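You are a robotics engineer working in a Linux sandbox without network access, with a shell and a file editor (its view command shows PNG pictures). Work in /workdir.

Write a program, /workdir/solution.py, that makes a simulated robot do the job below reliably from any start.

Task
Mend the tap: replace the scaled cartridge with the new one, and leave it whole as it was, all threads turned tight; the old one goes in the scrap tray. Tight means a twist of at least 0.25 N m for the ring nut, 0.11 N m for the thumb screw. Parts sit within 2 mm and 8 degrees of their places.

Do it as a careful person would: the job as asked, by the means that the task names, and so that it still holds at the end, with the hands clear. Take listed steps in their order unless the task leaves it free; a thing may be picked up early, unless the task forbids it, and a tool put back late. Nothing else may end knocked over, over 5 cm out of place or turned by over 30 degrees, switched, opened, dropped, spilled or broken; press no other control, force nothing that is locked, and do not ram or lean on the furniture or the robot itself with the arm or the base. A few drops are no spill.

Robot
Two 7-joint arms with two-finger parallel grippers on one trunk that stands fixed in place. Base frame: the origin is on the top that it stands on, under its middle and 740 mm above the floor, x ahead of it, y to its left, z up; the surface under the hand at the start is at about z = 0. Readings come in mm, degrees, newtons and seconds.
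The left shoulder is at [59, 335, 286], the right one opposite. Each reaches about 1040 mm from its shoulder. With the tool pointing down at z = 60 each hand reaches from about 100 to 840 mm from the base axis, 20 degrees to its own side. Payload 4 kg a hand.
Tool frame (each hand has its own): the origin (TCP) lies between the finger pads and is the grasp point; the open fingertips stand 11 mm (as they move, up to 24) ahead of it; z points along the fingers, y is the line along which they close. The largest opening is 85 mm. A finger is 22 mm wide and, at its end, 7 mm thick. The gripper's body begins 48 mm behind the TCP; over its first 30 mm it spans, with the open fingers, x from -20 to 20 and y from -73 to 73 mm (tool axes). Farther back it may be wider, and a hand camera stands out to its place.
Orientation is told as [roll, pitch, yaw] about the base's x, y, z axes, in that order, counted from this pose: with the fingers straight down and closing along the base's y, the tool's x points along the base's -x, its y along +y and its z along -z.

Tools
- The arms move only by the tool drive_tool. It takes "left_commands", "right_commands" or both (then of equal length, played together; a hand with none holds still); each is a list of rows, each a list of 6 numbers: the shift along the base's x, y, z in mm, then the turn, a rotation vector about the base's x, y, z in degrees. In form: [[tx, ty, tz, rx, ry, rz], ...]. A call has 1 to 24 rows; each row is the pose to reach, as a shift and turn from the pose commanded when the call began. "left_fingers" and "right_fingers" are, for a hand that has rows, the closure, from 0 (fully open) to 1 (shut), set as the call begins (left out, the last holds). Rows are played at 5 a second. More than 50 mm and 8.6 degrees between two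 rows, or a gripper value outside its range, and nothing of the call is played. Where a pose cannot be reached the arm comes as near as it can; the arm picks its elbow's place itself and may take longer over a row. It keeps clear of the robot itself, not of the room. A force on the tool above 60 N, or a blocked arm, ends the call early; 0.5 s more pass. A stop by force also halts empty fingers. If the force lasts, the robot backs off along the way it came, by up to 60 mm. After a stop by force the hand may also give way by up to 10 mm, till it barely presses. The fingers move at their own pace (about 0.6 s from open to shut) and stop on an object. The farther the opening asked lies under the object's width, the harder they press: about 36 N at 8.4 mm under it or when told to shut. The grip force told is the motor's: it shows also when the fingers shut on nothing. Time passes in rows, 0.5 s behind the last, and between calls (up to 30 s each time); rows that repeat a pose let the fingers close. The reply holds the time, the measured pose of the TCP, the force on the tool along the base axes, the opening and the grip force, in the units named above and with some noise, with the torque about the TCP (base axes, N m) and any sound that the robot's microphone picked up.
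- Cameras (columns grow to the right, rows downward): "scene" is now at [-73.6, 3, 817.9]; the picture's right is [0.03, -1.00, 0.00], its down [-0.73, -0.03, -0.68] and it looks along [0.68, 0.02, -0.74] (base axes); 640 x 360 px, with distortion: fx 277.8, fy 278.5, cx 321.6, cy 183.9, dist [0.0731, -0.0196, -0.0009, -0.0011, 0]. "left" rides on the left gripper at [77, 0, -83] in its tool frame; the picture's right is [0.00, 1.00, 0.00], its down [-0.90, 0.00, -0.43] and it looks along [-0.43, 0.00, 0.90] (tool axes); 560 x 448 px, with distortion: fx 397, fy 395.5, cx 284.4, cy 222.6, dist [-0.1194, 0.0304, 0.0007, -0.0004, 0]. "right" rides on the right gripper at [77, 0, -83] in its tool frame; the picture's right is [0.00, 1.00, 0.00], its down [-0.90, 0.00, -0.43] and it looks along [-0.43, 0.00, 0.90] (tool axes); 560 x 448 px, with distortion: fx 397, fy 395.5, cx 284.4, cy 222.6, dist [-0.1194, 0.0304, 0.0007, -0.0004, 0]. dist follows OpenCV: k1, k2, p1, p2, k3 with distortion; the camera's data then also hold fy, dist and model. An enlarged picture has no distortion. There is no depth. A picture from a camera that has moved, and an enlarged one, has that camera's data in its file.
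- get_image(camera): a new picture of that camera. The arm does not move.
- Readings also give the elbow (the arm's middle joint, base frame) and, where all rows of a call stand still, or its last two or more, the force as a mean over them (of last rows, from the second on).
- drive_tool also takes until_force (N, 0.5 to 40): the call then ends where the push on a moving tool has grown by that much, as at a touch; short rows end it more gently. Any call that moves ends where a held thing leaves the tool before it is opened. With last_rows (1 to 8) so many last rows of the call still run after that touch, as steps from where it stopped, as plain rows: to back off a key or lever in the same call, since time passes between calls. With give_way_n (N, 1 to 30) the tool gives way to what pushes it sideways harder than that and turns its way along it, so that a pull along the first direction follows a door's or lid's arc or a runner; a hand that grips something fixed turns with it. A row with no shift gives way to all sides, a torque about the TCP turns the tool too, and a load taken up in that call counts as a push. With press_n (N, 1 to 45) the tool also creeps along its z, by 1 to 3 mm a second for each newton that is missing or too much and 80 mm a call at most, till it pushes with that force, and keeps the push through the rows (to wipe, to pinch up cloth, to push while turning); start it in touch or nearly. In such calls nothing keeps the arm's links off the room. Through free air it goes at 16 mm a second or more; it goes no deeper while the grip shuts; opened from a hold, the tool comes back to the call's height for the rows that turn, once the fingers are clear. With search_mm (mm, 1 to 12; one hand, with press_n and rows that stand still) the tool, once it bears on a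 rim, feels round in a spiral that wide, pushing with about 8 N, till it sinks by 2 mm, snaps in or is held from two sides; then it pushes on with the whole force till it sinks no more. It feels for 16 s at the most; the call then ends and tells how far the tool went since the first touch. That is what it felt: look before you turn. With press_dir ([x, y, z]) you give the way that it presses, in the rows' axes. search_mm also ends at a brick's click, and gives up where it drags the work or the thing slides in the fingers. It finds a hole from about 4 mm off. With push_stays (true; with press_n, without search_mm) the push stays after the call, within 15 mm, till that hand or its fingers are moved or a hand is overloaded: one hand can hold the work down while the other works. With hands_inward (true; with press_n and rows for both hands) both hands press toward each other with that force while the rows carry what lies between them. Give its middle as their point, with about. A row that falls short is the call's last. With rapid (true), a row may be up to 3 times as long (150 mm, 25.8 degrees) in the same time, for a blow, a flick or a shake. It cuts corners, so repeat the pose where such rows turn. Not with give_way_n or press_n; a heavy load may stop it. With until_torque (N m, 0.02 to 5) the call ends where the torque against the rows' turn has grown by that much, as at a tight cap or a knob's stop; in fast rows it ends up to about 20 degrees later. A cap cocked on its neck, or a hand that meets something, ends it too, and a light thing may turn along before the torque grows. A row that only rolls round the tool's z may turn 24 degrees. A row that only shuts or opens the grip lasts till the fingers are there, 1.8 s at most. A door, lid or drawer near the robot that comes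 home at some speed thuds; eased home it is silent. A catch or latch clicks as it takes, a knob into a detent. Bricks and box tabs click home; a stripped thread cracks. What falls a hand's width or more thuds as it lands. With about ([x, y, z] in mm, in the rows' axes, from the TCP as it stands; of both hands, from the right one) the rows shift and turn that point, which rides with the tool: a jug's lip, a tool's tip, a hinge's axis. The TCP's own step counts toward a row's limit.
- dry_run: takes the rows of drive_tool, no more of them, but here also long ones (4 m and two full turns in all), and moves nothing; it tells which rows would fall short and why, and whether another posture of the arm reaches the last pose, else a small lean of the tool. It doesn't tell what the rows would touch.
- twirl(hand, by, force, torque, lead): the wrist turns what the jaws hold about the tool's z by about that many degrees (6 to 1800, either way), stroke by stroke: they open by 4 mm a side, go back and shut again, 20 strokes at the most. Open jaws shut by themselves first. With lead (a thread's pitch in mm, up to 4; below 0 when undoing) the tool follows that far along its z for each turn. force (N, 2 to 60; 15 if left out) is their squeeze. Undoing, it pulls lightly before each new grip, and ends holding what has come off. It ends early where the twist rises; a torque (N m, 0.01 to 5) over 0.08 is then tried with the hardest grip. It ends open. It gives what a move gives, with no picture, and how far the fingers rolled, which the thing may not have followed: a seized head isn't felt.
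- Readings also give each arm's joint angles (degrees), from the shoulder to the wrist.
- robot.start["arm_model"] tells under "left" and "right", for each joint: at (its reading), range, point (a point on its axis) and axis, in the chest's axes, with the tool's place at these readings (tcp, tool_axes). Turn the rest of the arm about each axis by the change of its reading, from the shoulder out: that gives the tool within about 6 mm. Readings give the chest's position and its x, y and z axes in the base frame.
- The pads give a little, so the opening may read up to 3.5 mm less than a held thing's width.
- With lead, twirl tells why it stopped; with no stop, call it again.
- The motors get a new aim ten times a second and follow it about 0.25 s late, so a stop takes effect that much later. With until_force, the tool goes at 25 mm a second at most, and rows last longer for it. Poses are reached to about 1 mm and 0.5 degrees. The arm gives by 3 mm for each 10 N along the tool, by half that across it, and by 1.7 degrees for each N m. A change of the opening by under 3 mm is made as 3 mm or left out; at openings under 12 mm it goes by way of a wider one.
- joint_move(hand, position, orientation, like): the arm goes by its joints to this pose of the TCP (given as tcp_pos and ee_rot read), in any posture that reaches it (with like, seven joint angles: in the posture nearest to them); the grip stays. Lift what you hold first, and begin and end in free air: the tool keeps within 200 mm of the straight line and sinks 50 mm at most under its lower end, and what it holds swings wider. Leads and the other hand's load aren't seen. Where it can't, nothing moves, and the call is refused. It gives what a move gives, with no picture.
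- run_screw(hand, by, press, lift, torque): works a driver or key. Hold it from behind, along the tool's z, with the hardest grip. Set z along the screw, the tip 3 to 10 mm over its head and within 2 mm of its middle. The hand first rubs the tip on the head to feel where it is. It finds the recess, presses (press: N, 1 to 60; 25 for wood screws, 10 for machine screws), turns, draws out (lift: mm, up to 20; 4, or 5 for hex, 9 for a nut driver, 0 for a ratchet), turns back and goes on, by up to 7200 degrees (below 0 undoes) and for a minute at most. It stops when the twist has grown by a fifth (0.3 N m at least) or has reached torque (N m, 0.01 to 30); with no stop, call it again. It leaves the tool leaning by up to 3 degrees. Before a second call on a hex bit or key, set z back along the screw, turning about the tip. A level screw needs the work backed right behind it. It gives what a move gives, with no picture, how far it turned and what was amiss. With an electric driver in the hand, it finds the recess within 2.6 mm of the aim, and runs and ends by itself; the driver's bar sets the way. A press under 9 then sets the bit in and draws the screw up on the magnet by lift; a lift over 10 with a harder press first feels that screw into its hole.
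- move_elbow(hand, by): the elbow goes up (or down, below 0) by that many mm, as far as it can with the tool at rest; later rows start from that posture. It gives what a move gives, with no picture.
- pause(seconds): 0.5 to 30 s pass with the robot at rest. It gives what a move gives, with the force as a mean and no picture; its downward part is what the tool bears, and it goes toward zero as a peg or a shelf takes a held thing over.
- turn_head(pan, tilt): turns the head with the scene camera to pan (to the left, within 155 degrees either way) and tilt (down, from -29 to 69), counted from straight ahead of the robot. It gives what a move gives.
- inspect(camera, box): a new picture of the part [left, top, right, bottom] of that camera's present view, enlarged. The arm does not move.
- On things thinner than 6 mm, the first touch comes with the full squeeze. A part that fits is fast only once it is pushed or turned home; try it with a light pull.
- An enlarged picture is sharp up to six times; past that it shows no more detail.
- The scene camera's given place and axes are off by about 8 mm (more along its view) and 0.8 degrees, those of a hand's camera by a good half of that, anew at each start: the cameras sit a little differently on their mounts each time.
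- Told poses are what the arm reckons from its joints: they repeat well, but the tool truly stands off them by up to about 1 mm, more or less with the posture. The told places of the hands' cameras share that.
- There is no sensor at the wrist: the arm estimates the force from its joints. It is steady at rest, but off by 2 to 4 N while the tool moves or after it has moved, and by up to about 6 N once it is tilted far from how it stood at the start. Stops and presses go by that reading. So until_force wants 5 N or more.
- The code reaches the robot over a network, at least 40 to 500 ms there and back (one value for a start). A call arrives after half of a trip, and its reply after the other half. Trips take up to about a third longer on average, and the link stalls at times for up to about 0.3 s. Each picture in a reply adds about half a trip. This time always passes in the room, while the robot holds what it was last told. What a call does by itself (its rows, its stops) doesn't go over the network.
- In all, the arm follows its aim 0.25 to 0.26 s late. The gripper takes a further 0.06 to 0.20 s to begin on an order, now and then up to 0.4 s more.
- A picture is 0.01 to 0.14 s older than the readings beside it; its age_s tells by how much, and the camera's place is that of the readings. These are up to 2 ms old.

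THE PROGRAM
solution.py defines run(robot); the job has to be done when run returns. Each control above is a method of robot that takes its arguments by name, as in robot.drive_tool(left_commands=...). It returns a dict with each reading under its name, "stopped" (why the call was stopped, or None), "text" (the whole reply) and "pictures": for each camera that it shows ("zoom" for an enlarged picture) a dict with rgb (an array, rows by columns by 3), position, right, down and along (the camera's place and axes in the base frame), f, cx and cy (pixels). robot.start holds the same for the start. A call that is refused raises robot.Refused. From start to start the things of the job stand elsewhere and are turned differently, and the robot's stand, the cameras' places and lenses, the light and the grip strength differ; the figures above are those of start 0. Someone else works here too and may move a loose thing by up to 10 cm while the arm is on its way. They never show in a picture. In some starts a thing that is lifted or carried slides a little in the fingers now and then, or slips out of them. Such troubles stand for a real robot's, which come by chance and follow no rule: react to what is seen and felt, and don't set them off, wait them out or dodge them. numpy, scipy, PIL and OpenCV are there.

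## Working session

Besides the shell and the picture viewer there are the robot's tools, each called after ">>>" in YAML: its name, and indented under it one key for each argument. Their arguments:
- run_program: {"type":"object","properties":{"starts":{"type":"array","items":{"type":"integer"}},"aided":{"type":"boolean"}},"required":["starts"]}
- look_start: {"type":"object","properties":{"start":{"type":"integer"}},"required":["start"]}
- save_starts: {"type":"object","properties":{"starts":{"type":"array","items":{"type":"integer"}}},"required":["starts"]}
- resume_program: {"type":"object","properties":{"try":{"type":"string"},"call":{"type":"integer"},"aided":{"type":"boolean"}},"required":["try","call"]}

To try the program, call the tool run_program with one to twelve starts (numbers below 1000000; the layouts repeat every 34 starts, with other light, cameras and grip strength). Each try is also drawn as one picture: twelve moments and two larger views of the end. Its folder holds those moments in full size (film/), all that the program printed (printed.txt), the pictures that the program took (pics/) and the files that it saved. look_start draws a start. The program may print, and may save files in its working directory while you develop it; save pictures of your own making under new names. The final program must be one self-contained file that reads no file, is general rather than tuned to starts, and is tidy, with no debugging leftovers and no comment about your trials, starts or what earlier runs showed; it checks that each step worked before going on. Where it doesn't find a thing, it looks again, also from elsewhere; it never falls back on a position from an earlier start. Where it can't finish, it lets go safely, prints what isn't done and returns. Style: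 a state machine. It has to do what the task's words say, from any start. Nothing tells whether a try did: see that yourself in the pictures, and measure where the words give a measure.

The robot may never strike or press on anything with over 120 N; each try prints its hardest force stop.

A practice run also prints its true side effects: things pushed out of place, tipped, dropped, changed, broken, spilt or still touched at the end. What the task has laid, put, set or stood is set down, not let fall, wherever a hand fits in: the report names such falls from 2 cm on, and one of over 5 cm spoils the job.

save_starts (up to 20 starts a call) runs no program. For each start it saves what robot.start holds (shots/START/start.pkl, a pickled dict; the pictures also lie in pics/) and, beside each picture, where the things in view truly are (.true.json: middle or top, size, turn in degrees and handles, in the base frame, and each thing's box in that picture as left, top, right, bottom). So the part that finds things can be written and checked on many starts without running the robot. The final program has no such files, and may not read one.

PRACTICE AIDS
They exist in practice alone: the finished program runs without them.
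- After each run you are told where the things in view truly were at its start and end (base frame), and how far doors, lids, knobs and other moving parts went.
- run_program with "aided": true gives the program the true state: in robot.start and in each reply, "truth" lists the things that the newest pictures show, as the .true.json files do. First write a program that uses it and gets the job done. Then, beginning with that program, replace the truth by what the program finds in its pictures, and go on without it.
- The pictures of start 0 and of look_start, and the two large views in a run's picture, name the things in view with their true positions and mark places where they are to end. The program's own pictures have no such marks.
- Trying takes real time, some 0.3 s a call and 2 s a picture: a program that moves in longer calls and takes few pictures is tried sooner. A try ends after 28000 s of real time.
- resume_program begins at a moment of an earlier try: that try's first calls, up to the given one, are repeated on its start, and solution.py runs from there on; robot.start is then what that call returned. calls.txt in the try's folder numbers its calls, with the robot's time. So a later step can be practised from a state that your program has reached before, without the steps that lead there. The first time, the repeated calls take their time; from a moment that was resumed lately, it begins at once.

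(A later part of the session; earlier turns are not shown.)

```bash
cd /workdir && cat src/f_hand.py
```

```text
# ---------------------------------------------------------------- handling

TRANSIT, HOVER, MARGIN = 236., 46., 24.
LEANS = (-32, 58)  # of a tool at the bench: the camera, or else the wrist, comes down to it beyond these


def backed(hand, by):
    """The tool's pose, drawn back along its own axis."""
    return hand.shifted(-by * hand.axes[:, 2])


def levelled(pose, grasp, anchor):
    """The tool's pose for a grasp on a part at this pose, with a level closing line; exact at the part's anchor."""
    hand = pose @ grasp
    hand = tool(hand.origin, *attitude(hand))
    return hand.shifted(pose(anchor) - hand(grasp.local(anchor)))


class Handling:
    """The skills that the job is made of."""

    def __init__(self, robot):
        self.robot, self.bench = robot, Bench(robot)
        self.arm = None
        self.part = self.held = self.width = None  # what the fingers hold, its pose in the tool's frame, its width

    def over_tap(self, z):
        return self.bench.tap(z * UP)

    def work_yaw(self):
        """The easier of the two yaws that keep the fingers off the lever."""
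        easy = self.arm.easy_yaw(self.bench.tap.origin)
        return easy + wrap(self.bench.tap.yaw - easy, 180)

    def seats(self, part):
        first = 90 if part.shape is CARTRIDGE else 0
        return [(self.bench.tap @ Pose(part.seat * UP)).spun(first + yaw) for yaw in np.arange(0, 360, part.period)]

    def cost(self, pose, part, width):
        """How awkward or cramped it is to come to this pose of the tool and grip the part there."""
        if apart(pose.origin, self.bench.tap.origin) < 25:
            return self.arm.effort(pose)
        points = hand_points(width + MARGIN, width)
        room = self.bench.room(np.vstack([pose(points), backed(pose, HOVER)(points) + 40 * UP]), part).min()
        return self.arm.effort(pose) + max(0, 12 - room) ** 2 / 4

    def plan(self, part, pose, goals, leans=(0,), pull=False):
        """The grasp that suits the upright part where it stands and at the best of the goals."""
        def near_cost(grasp):
            hand = pose @ grasp
            return self.cost(hand, part, part.width) + pull * max(0, apart(self.arm.extension(hand), 0) - 520) / 5

        def cost(grasp):
            return near_cost(grasp) + min(self.arm.effort(goal @ grasp) for goal in goals)

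        yaws = (0, 180) if part is HANDLE else range(0, 360, 10)
        grasps = sorted((part.grasp(yaw, lean) for yaw in yaws for lean in leans), key=near_cost)
        return min(grasps[:160], key=cost)

    def plan_fallen(self, part, pose):
        """The part's pose and a grip on its waist, if possible one with which it can be tumbled at once."""
        pitch, options = part.pitch(pose), []
        for yaw, sense in ((0, 1), (180, -1)):
            for lean in (LEANS[0], -15, 0, 15, 30, 45, LEANS[1]):
                ready = lean == LEANS[yaw > 0]
                grasp = part.clasp(yaw, pitch + sense * lean, (pitch, tumbled(pitch)) if ready else (pitch,))
                for spun in [pose.spun(spin) for spin in range(0, 360 if pitch == 180 else 1, 15)]:
                    hand = levelled(spun, grasp, part.waist)
                    options.append((self.cost(hand, part, part.girth) + 6 * (not ready), spun, grasp))
        return min(options, key=lambda option: option[0])[1:]

    def travel(self, goal, opening=None):
        """Go to the goal by way of a height that clears everything."""
        arm = self.arm
        if arm.aim.z < TRANSIT - 4:
            arm.go(Pose(at(arm.aim.origin, TRANSIT), arm.aim.axes))
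        arm.raise_elbow()
        arm.go(Pose(at(goal.origin, max(TRANSIT, goal.z)), goal.axes), opening=opening)
        arm.raise_elbow()
        arm.go(goal)
        if self.part and not arm.grips(self.width):
            raise Dropped

    def viewpoint(self, point, but=None):
        """An easy pose from which the hand's camera sees the point."""
        def cost(pose, back):
            ray = np.linspace(at(point, 25), pose(CAMERA.origin), 40)
            hidden = any(screen(ray).any() for screen in self.bench.screens(but))
            cramped = self.bench.room(pose(hand_points(85, 85))).min() < 25
            return self.arm.effort(pose) + 10 * hidden + 50 * cramped + abs(back - 35) / 30

        options = [(tool(at(point - back * unit(yaw), TRANSIT), yaw), back)
                   for yaw in range(0, 360, 15) for back in (-30, 35, 90, 150)]
        return min(options, key=lambda option: cost(*option))[0]

    def round_about(self, pose):
        """The pose, then others farther and farther from it, as far as the arm can look."""
        places = [pose] + [pose.shifted(far * unit(way)) for far in (130, 300) for way in range(0, 360, 60)]
        return [place for place in places if apart(place.origin, self.arm.shoulder) < 950 and place.origin[0] > 0]

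    def blinds(self, but=None):
        """All that may be in the way of the hand's camera."""
        carried = [self.part.shape.screen(self.arm.pose @ self.held)] if self.part else []
        return [self.arm.screen(), *carried, *self.bench.screens(but)]

    def sight(self, part, guess, half=10.):
        """The part's pose from an enlarged picture, if it lies as guessed to within half; else None."""
        view, screens = self.arm.zoom(guess(part.middle), part.span), self.blinds(part)
        pose, share = settle(view, part, locate(view, part, [guess], half, screens)[0], screens)
        return pose if share > SEEN else None

    def identify(self, part, spot, half):
        """The part's pose from an enlarged picture, however it lies within half of the spot; else None."""
        view = self.arm.zoom(spot + 15 * UP, 100 if part is HANDLE else 36 + half)
        pose, share = recognise(view, part, spot, half, self.blinds(part))
        return pose if share > SEEN else None

    def find(self, part):
        """Look for the part where it was last seen, and then farther round."""
        arm, bench = self.arm, self.bench
        for place in self.round_about(bench.parts.get(part, bench.tap)):
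            self.travel(self.viewpoint(place.origin, part), 85)
            view, screens = arm.look(), self.blinds(part)
            upright, merit = locate(view, part, [Pose(at(place.origin, bench.tap.z), turn('z', place.yaw))], 144, screens)
            spots = [(upright.origin, 10)] * int(merit > .3)
            strays = sorted(bench.strays(view, part, screens), key=lambda spot: apart(spot, place.origin))
            spots += [(spot, 48 if part is HANDLE else 24) for spot in strays[:4]]
            spots += [(upright.origin, 10)] * int(.15 < merit <= .3)
            pose = next(filter(None, (self.identify(part, *spot) for spot in spots)), None)
            if pose and apart(pose.origin, place.origin) > 40:
                self.travel(self.viewpoint(pose.origin, part))
                pose = self.identify(part, bench.ground(pose(part.middle)), 10)
            if pose:
                bench.parts[part] = pose
                return pose
        raise Stuck(f'the {part.name} is nowhere to be seen')

    def find_tray(self):
        """Look for the tray where it was last seen, and then farther round."""
        bench = self.bench
        for place in self.round_about(bench.tray or bench.tap):
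            self.travel(self.viewpoint(place.origin))
            if bench.find_tray(self.arm.look(), self.blinds()):
                return
        raise Stuck('the scrap tray is nowhere to be seen')

    def close_on(self, part, pose, width):
        """Shut the fingers on the part at this pose; tells whether they hold it."""
        arm = self.arm
        held = arm.pose.inverse() @ pose
        arm.grip(0)
        if not arm.grips(width):
            arm.grip(min(85, width + MARGIN))
            return False
        # The fingers draw the part to their middle and square it up between them.
        pivot = held.local(pad_point(width)) * [width == HANDLE.girth, 0, 1]
        skew = np.cross(held.axes[:, 2], [0, 1, 0]) * np.degrees(np.arcsin(held.axes[1, 2]))
        self.part, self.held, self.width = part, held.nudged(np.r_[0, -held(pivot)[1], 0, -skew], about=pivot), width
        arm.holding = True
        self.bench.parts.pop(part, None)
        return True

    def let_go(self, margin=MARGIN):
        self.part, self.held, self.arm.holding = None, None, False
        self.arm.drive([self.arm.pose] * 5, min(85, self.width + margin))

    def pick(self, part, pose, grasp, width):
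        """Take the part from where it lies, looking again on the way; tells whether the fingers hold it."""
        arm, anchor = self.arm, grasp(pad_point(width))
        self.travel(backed(levelled(pose, grasp, anchor), HOVER), width + MARGIN)
        pose = self.sight(part, pose)
        if not pose:
            return False
        hand = levelled(pose, grasp, anchor)
        arm.go(backed(hand, 36))
        last = arm.lower(hand, 0, 4, 7) < 2 and self.sight(part, pose, 4)
        held = last and apart(last.origin, pose.origin) < 3 and self.close_on(part, last, width)
        arm.go(backed(hand, HOVER), 10)
        return held

    def measure(self):
        """Fit the held part in the picture: it may have slid or pivoted between the fingers."""
        arm, part = self.arm, self.part
        view = arm.zoom((arm.pose @ self.held)(part.middle), part.span)
        pose, share = fit_held(view, part, view.hand @ self.held, self.width, [arm.screen()])
        if share > SEEN + .03:
            self.held = view.hand.inverse() @ pose

    def hand_for(self, goal):
        """The tool's pose that brings the held part to the goal."""
        return levelled(goal, self.held.inverse(), np.zeros(3))

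    def carry(self, goal):
        """Carry the held part to high over the goal."""
        hand = self.hand_for(goal)
        hanging = hand.z - goal(self.part.shape.edges[:, :3])[:, 2].min()
        self.travel(Pose(at(hand.origin, max(TRANSIT, hanging + 170)), hand.axes))

    def approach(self, goal, height):
        """See how the held part sits in the fingers and bring it to so high over the goal."""
        self.measure()
        hand = self.hand_for(goal)
        self.arm.go(hand.shifted(height * UP), 25)
        return hand

    def best_rest(self):
        """The most upright of the rests in which the part can be set down as it is held."""
        def excess(pitch):
            lean = attitude(self.hand_for(self.part.lie(pitch)))[1]
            return max(0, LEANS[0] - 10 - lean, lean - LEANS[1] - 10)
        return min((0, 90, self.part.rests[-1]), key=excess)

    def free_place(self, pitch, leans=()):
        """A pose for the held part on the bare bench near the tap, with room for the hand, also at these leans."""
        bench, part, front = self.bench, self.part, self.bench.tap([100, 0, 0])
        spots = level_grid(bench.tap.origin, 420, 15).reshape(-1, 3)
        reach, room = apart(spots, self.arm.shoulder), bench.room(spots + 5 * UP) - self.width / 2
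        awkward = apart(spots, front) / 40 + np.clip(60 - room, 0, None) / 4 + np.clip(340 - reach, 0, None) / 20
        usable = (reach > 270) & (reach < 640) & (room > 32)
        options = [(Pose(spots[index], turn('z', bench.tap.yaw + yaw)) @ part.lie(pitch), awkward[index])
                   for index in np.flatnonzero(usable)[np.argsort(awkward[usable])[:40]] for yaw in range(0, 360, 30)]
        if not options:
            raise Stuck('there is no free place on the bench')

        def cost(pose):
            hand = self.hand_for(pose)
            yaw = attitude(hand)[0]
            hands = [hand, *(tool(hand.origin, yaw, lean) for lean in leans)]
            room = bench.room(pose(part.shape.edges[::4, :3])).min()
            return (max(self.cost(one, part, self.width) for one in hands) + max(0, 35 - room) / 2
                    + abs(wrap(yaw - attitude(self.arm.aim)[0])) / 60)
        return min(options, key=lambda option: cost(option[0]) + option[1])[0]

    def set_down(self, place):
        """Bring the held part to rest at the place, still gripped; tells whether the place was free."""
        arm, bench, middle = self.arm, self.bench, place(self.part.middle)
        self.carry(place)
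        if not bench.still_bare(arm.look(), middle, self.width / 2 + 25, self.blinds()):
            return False
        arm.go(self.hand_for(place).shifted(40 * UP))
        if arm.lower(self.approach(place, 16), 12) > 11:
            bench.block(middle, self.width / 2)
            return False
        return True

    def regrip(self, pose, pitch):
        """Swing the barely opened fingers round the resting part to the grip for its next tumble."""
        arm, part = self.arm, self.part
        yaw = 180 * int(self.held.axes[1, 1] < 0)
        sense, first, last = -1 if yaw else 1, attitude(arm.aim)[1], LEANS[yaw > 0]
        grasps = [part.clasp(yaw, pitch + sense * lean, (pitch,)) for lean in np.linspace(first, last, 14)]
        grasps += [part.clasp(yaw, pitch + sense * last, (pitch, tumbled(pitch)))] * 2
        self.let_go(6)
        self.bench.parts[part] = pose
        arm.drive([levelled(pose, grasp, part.waist) for grasp in grasps])
        pose = self.sight(part, pose, 5) or pose
        arm.go(levelled(pose, grasps[-1], part.waist))
        return self.close_on(part, pose, part.girth)

    def feel(self, part, highest=0., force=8.):
        """Press on the tap with the fingertips; tells how far over the seated part's top they bear."""
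        arm = self.arm
        hand = tool(self.over_tap(part.seat + part.height + fingertip(part.feeler)), self.work_yaw())
        clear = (highest + 10) * UP
        if apart(arm.aim.origin, hand.origin) > 3 or abs(attitude(arm.aim)[1]) > 3:
            self.travel(hand.shifted(clear))
        else:
            hand = tool(hand.origin, attitude(arm.aim)[0])
            arm.go(hand.shifted(clear))
        arm.grip(part.feeler)
        arm.lower(hand, 4, 2, 5)
        if force > 8:
            arm.press(force, 8)
        arm.press(8, 4)
        height = arm.pose.z - hand.z
        arm.go(hand.shifted((max(height, 0) + 10) * UP))
        return height
```

```bash
cd /workdir && cat src/g_job.py
```

```text
# ---------------------------------------------------------------- the job

STROKE, TRIES, SEATED = 138., 8, 1.2
PLAN = [('survey',), ('calibrate',),
        ('unscrew', SCREW_THREAD), ('take_off', HANDLE), ('park', HANDLE),
        ('take_off', DOME), ('park', DOME),
        ('unscrew', NUT_THREAD), ('take_off', NUT), ('park', NUT),
        ('take_off', OLD), ('scrap', OLD),
        ('fetch', NEW), ('put_on', NEW), ('push_home', NEW),
        ('fetch', NUT), ('put_on', NUT), ('tighten', NUT_THREAD),
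        ('fetch', DOME), ('put_on', DOME), ('push_home', DOME),
        ('fetch', HANDLE), ('put_on', HANDLE), ('tighten', SCREW_THREAD),
        ('check',), ('done',)]


def label(state):
    return ' the '.join([state[0].replace('_', ' '), *(thing.name for thing in state[1:])])


class Job(Handling):
    """The state machine. A state is a method's name with its thing.

    A state that has worked returns nothing, and the plan goes on; else it returns the state to go to first.
    """

    def __init__(self, robot):
        super().__init__(robot)
        self.step = 0  # the place in the plan
        self.high = {NUT: NUT.loose}  # how far over its seat a part lies on the tap
        self.scene = self.stem = None

    def run(self):
        state, visits = PLAN[0], Counter()
        try:
            while state != ('done',):
                visits[state] += 1
                if visits[state] > TRIES:
                    raise Stuck(f'{TRIES} attempts to {label(state)} failed')
                state = self.advance(state)
            print('The tap is mended.')
        except (Stuck, self.robot.Refused) as reason:
            print(f'Stopped: {reason}. Not done:', '; '.join(map(label, PLAN[self.step:-1])))
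        self.withdraw()

    def advance(self, state):
        try:
            detour = getattr(self, state[0])(*state[1:])
        except Dropped:
            detour = ('recover', self.part)
        if not detour and state == PLAN[self.step]:
            self.step += 1
        return detour or PLAN[self.step]

    def refit(self, part, height):
        """Go back in the plan, to put the part on anew."""
        self.step, self.high[part] = PLAN.index(('put_on', part)), height
        return ('take_off', part) if height > -2 else ('fetch', part)

    def survey(self):
        """Find the tap, choose the arm that faces its front and move the other one aside."""
        bench = self.bench
        self.scene = bench.view(self.robot.start)
        for pan in (0, 35, -35, None):
            if bench.find_tap(self.scene):
                break
            if pan is None:
                raise Stuck('the tap is nowhere to be seen')
            self.robot.turn_head(pan=pan, tilt=55)
            self.scene = bench.look()
        sides = ('left', 'right') if bench.tap([150, 0, 0])[1] > 0 else ('right', 'left')
        self.arm, idle = (Arm(self.robot, side) for side in sides)
        for arm in (idle, self.arm):
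            if arm.aim.z < 330:
                arm.go(Pose(at(arm.aim.origin, 330), arm.aim.axes))
        aside = idle.sign * max(330, idle.sign * bench.tap.origin[1] + 300)
        idle.go(Pose([300, aside, 420], idle.aim.axes))

    def calibrate(self):
        """Measure the tap and the mount of the hand's camera from several sides, and map the bench."""
        arm, bench = self.arm, self.bench
        tap, sights, views = bench.tap, [], []
        easy, square = arm.easy_yaw(tap.origin), self.work_yaw()
        arm.go(tool(self.over_tap(330), square), opening=85)
        for yaw, aside, z in ((square, 0, 275), (square, 70, 245), (square, -70, 245),
                              (easy + 100, 0, 240), (easy, 0, 240), (easy - 100, 0, 240)):
            arm.raise_elbow()
            arm.go(tool(tap(z * UP) + aside * unit(yaw + 90), yaw))
            view, screens = arm.look(), [arm.screen()]
            seen = tap
            for half, step, turns, heights in ((45, 3, (-8, -4, 0, 4, 8), (-16, -8, 0, 8, 16)), (5, 1, (-2, 0, 2), (-4, 0, 4))):
                poses = [seen.spun(angle).shifted(height * UP) for angle in turns for height in heights]
                seen, _ = search(view, TAP, poses, half, step, screens)
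            seen, share = refine(view, TAP_MARKS, seen, [3, 3, 3, 1, 1, 2], screens)
            if share > .4:
                tap = Pose(at(seen.origin, 0), turn('z', seen.yaw))
                close = arm.zoom(seen(BLOCK_TOP * UP), 95)
                closer, _ = refine(close, TAP_MARKS, seen, [1, 1, 1, .3, .3, .5], screens)
                sights += [(view, pair_up(view, TAP_MARKS, seen, .8, screens)),
                           (close, pair_up(close, TAP_MARKS, closer, .8, screens))]
                views.append(view)
        if len(views) < 4:
            return ('calibrate',)
        _, tap = adjust(sights, tap)
        bench.correct(self.scene, tap)
        bench.survey(self.scene)
        level = self.feel(HANDLE)
        if abs(level) > 4:
            return ('calibrate',)
        pads = [refine(view, PADS, search(view, PADS, [view.hand], 3, .25)[0], [1, 1, 1, 0, 0, 0])[0] for view in views]
        riders = [(view, pair_up(view, PADS, seen, .8)) for view, seen in zip(views, pads)]
        arm.mount, bench.tap = adjust(sights, tap.shifted(level * UP), riders)
        views[0].balance(bench.cells[bench.clearing > 15])
        arm.gains = views[0].gains
        for view in views:
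            view.gains = arm.gains
            bench.survey(view)
        bench.find_tray(self.scene)
        sightings = [locate(view, NEW, [bench.tap], 312, bench.screens()) for view in views]
        guess, merit = max(sightings, key=lambda sighting: sighting[1])
        if merit > .15:
            bench.parts[NEW] = guess

    def strokes(self, thread, turns):
        """Turn the thread by hand, clockwise for turns below 0; tells whether the fingers, left shut, hold it."""
        arm, centre, way = self.arm, self.over_tap(thread.grip_height), np.sign(turns)
        first, wide = arm.easy_yaw(centre) - way * STROKE / 2, thread.part.width + 12
        arm.grip(wide)
        for _ in range(int(np.ceil(abs(turns) * 360 / STROKE))):
            arm.roll(at(centre, max(arm.aim.z, centre[2] + 1)), wrap(first - attitude(arm.aim)[0]), wide)
            if arm.aim.z > centre[2] + 3:
                arm.lower(tool(centre, first), 0, 4, 10)
            arm.roll(centre, way * STROKE, 0, sink=way < 0)
            if not arm.grips(thread.part.width):
                return False
        return True

    def unscrew(self, thread):
        """Turn the thread till a light pull lifts it, and leave it resting there."""
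        arm, width = self.arm, thread.part.width
        self.travel(tool(self.over_tap(thread.grip_height + 30), self.work_yaw()), width + 12)
        for turns in (thread.turns + .15, .7, .7, 1.5):
            if not self.strokes(thread, turns):
                raise Stuck(f'the {thread.name} is not between the fingers')
            rest, height = arm.aim, arm.pose.z
            arm.move(rest.shifted(3.5 * UP), 1, until_force=9)
            free = arm.pose.z > height + 2.3 and abs(arm.read('wrist_force')[2]) < 6
            arm.lower(rest, 0, 1, 5)
            if free:
                arm.grip(width + MARGIN)
                return
        raise Stuck(f'the {thread.name} does not come free')

    def take_off(self, part):
        """Grip the part on the tap and draw it off."""
        arm, bench = self.arm, self.bench
        if self.part is part or part in bench.parts:
            return
        seat = self.seats(part)[0]
        pose, goals = seat.shifted(self.high.get(part, 0) * UP), [seat]
        if part is OLD and bench.tray:
            goals = [bench.tray.shifted(TRAY_FLOOR * UP).spun(yaw) for yaw in range(0, 360, 15)]
        grasp = self.plan(part, seat, goals, range(-15, 41, 5) if part.snug else (0,), pull=part.snug)
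        hand, seated = pose @ grasp, seat @ grasp
        self.travel(hand.shifted(HOVER * UP), part.width + MARGIN)
        if arm.lower(hand, 0, 5, 10) > 2 or not self.close_on(part, pose, part.width):
            self.high[part] = self.feel(part, part.entry)
            return ('take_off', part)
        # The arm gives under the pull, so the aim has to run well ahead of a part that sits tight.
        drawn = max(hand.z, seated.z + part.loose) + (24 if part.snug else 12)
        stop = arm.move(Pose(at(hand.origin, drawn), hand.axes), 1.5, until_force=36 if part.snug else 12)
        if stop or arm.pose.z < drawn - 5:
            arm.go(Pose(at(hand.origin, arm.pose.z), hand.axes))
            self.let_go()
            if not part.snug:
                return ('unscrew', SCREW_THREAD if part is HANDLE else NUT_THREAD)
            self.high[part] = self.feel(part, part.entry)
            return ('take_off', part)
        arm.go(seated.shifted(max(part.entry + 6, drawn - seated.z) * UP), 8)

    def park(self, part):
        """Set the part down on the bench."""
        if self.part is not part:
            return
        place = self.free_place(self.best_rest())
        if not self.set_down(place):
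            return ('park', part)
        self.let_go()
        self.bench.parts[part] = place
        self.arm.go(backed(self.arm.aim, HOVER))
        self.bench.parts[part] = self.sight(part, place) or self.find(part)

    def scrap(self, part):
        """Set the old cartridge down in the tray."""
        arm, bench = self.arm, self.bench

        def best_place():
            places = [bench.tray @ Pose([x, y, TRAY_FLOOR], turn('z', yaw))
                      for x in (-20, 0, 20) for y in (-10, 0, 10) for yaw in range(0, 360, 10)]
            return min(places, key=lambda place: arm.effort(self.hand_for(place)) + apart(place.origin, bench.tray.origin) / 10)

        if self.part is not part:
            return ('fetch', part)
        if bench.find_tray(bench.look()) or bench.tray:
            self.carry(best_place())
        if not bench.find_tray(arm.look(), self.blinds()):
            self.find_tray()
        place = best_place()
        if apart(self.hand_for(place).origin, arm.aim.origin) > 25:
            self.carry(place)
        hand = self.approach(place, TRAY_RIM + 8)
        if arm.lower(hand, 12) > 10:
            return ('scrap', part)
        self.let_go()
        arm.go(backed(hand, 30).shifted(70 * UP))
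        if not bench.in_tray(arm.zoom(place(part.middle), 60), part):
            bench.parts[part] = place
            return ('fetch', part)

    def fetch(self, part):
        """Pick the part up from where it lies."""
        if self.part is part:
            return
        pose = self.find(part)
        if part.pitch(pose):
            return ('stand_up', part) if self.pick(part, *self.plan_fallen(part, pose), part.girth) else ('fetch', part)
        goals = self.seats(part)
        if part is OLD and self.bench.tray:
            goals = [self.bench.tray.shifted(TRAY_FLOOR * UP).spun(yaw) for yaw in range(0, 360, 15)]
        if not self.pick(part, pose, self.plan(part, pose, goals, range(-30, 51, 5)), part.width):
            return ('fetch', part)

    def stand_up(self, part):
        """Turn a part that has fallen over, by a quarter turn for each grip. The screw cannot stand, so it stays in hand."""
        pitch = self.best_rest()
        if not pitch:
            return None if part is SCREW else ('park', part)
        place = self.free_place(pitch, LEANS)
        if self.set_down(place) and not self.regrip(place, pitch):
            self.arm.go(backed(self.arm.aim, HOVER), 10)
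            return ('fetch', part)
        return ('stand_up', part)

    def put_on(self, part):
        """Lower the part onto its seat; where it bears on a rim, feel for the way in, or else grip it anew."""
        arm = self.arm
        if self.part is not part:
            return ('fetch', part)
        seats = [self.stem] if part is HANDLE else self.seats(part)
        if part is SCREW:
            seats = [Pose(at(self.stem.origin, seat.z), seat.axes) for seat in seats]
        seat = min(seats, key=lambda seat: arm.effort(self.hand_for(seat)))
        self.carry(seat)
        hand = self.approach(seat, part.entry)
        arm.snapped = False
        if arm.lower(hand.shifted(part.loose * UP), 5) > 2.5:
            arm.press(8, search_mm=3)
        if part in (HANDLE, SCREW):
            self.measure()
        height = (arm.pose @ self.held).z - seat.z
        if not -3 < height < part.loose + 3:
            arm.go(Pose(at(arm.aim.origin, hand.z + part.entry), hand.axes), 5)
            return ('put_on' if part is SCREW else 'park', part)
        for force in (22, 30, 36) if part is NEW else ():
            if arm.pose.z > hand.z + 1.5:
                arm.press(force, 8)
        self.high[part] = (arm.pose @ self.held).z - seat.z
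        self.let_go()

    def push_home(self, part):
        """Press the part down, no harder than it takes; the dome cover snaps in."""
        for force in (22, 34, 45, 45):
            self.high[part] = self.feel(part, max(self.high[part], 0) + 6, force)
            if self.high[part] < SEATED and (self.arm.snapped or part is not DOME):
                break
        if not -2 < self.high[part] < SEATED:
            return self.refit(part, self.high[part])
        if part is DOME:
            self.find_stem()

    def find_stem(self):
        """The handle's seat follows the stem, which has a little play."""
        arm, seat = self.arm, self.seats(HANDLE)[0]
        foot = seat.shifted((NEW.seat - HANDLE.seat) * UP)
        self.travel(tool(self.over_tap(215), self.work_yaw()), 60)
        view = arm.zoom(foot(NEW.height * UP), 20)
        pose, _ = search(view, STEM, [foot.spun(yaw) for yaw in range(-8, 9, 2)], 2, .25)
        pose, share = refine(view, STEM, pose, [1, 1, 0, 0, 0, 3], reaches=(.8, .5))
        self.stem = Pose(at(pose.origin, seat.z), pose.axes) if share > .5 else seat

    def tighten(self, thread):
        """Run the thread down by hand, and then turn it till its twist is high enough."""
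        arm, part = self.arm, thread.part
        if self.part:
            return ('put_on', self.part)
        loose = self.feel(part, 8)
        if part is SCREW and abs(loose + SCREW_TOP - HUB_TOP) < 2.5:
            return ('fetch', SCREW)
        if not -2 < loose < part.loose + 3:
            return self.refit(HANDLE, loose - SCREW.loose) if part is SCREW else self.refit(part, loose)
        if not self.strokes(thread, -np.clip(loose / thread.pitch, 0, thread.turns) - 1):
            return ('tighten', thread)
        arm.roll(self.over_tap(thread.grip_height + 1), STROKE * .8, part.width + 12)
        arm.go(Pose(self.over_tap(thread.grip_height), arm.aim.axes))
        reply = arm.call('twirl', by=120, force=36, lead=0, torque=thread.tight)
        tight = 'rose to the torque' in (reply['stopped'] or '')
        arm.grip(part.width + 12)
        if abs(self.feel(part, 4)) > SEATED or not tight:
            return ('tighten', thread)

    def check(self):
        seat = self.seats(HANDLE)[0]
        self.travel(tool(self.over_tap(TRANSIT + 30), self.work_yaw()), 85)
        view = self.arm.zoom(seat(HANDLE.middle), 90)
        pose, share = settle(view, HANDLE, swivel(view, HANDLE, seat, range(-14, 15, 2), self.blinds()), self.blinds())
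        if share < SEEN or abs(wrap(pose.yaw - seat.yaw)) > 8:
            raise Stuck('the handle is not seen in its place')

    def recover(self, part):
        """Find a part that has left the fingers: on the tap, in the tray, or else on the bench."""
        arm, bench = self.arm, self.bench
        last = arm.pose @ self.held
        self.let_go()
        if apart(last.origin, bench.tap.origin) < 15:
            self.high[part] = self.feel(part, part.entry)
            if self.high[part] > -2:
                return None if part is SCREW else ('take_off', part)
        if part is OLD and bench.tray and apart(last.origin, bench.tray.origin) < 150:
            self.find_tray()
            if bench.in_tray(arm.zoom(bench.tray(20 * UP), 90), part):
                self.step = PLAN.index(('scrap', OLD)) + 1
                return None
        bench.parts[part] = Pose(at(last.origin, bench.tap.z))
        return ('fetch', part)

    def withdraw(self):
        """Set down what is still held and raise the hand clear of the tap."""
        arm = self.arm
        try:
            for _ in range(TRIES):
                if self.part:
                    self.park(self.part)
            if arm:
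                arm.go(Pose(at(arm.aim.origin, max(arm.aim.z, 280)), arm.aim.axes))
        except (Stuck, Dropped, self.robot.Refused) as reason:
            print(f'The hand could not withdraw: {reason}')


def run(robot):
    Job(robot).run()
```

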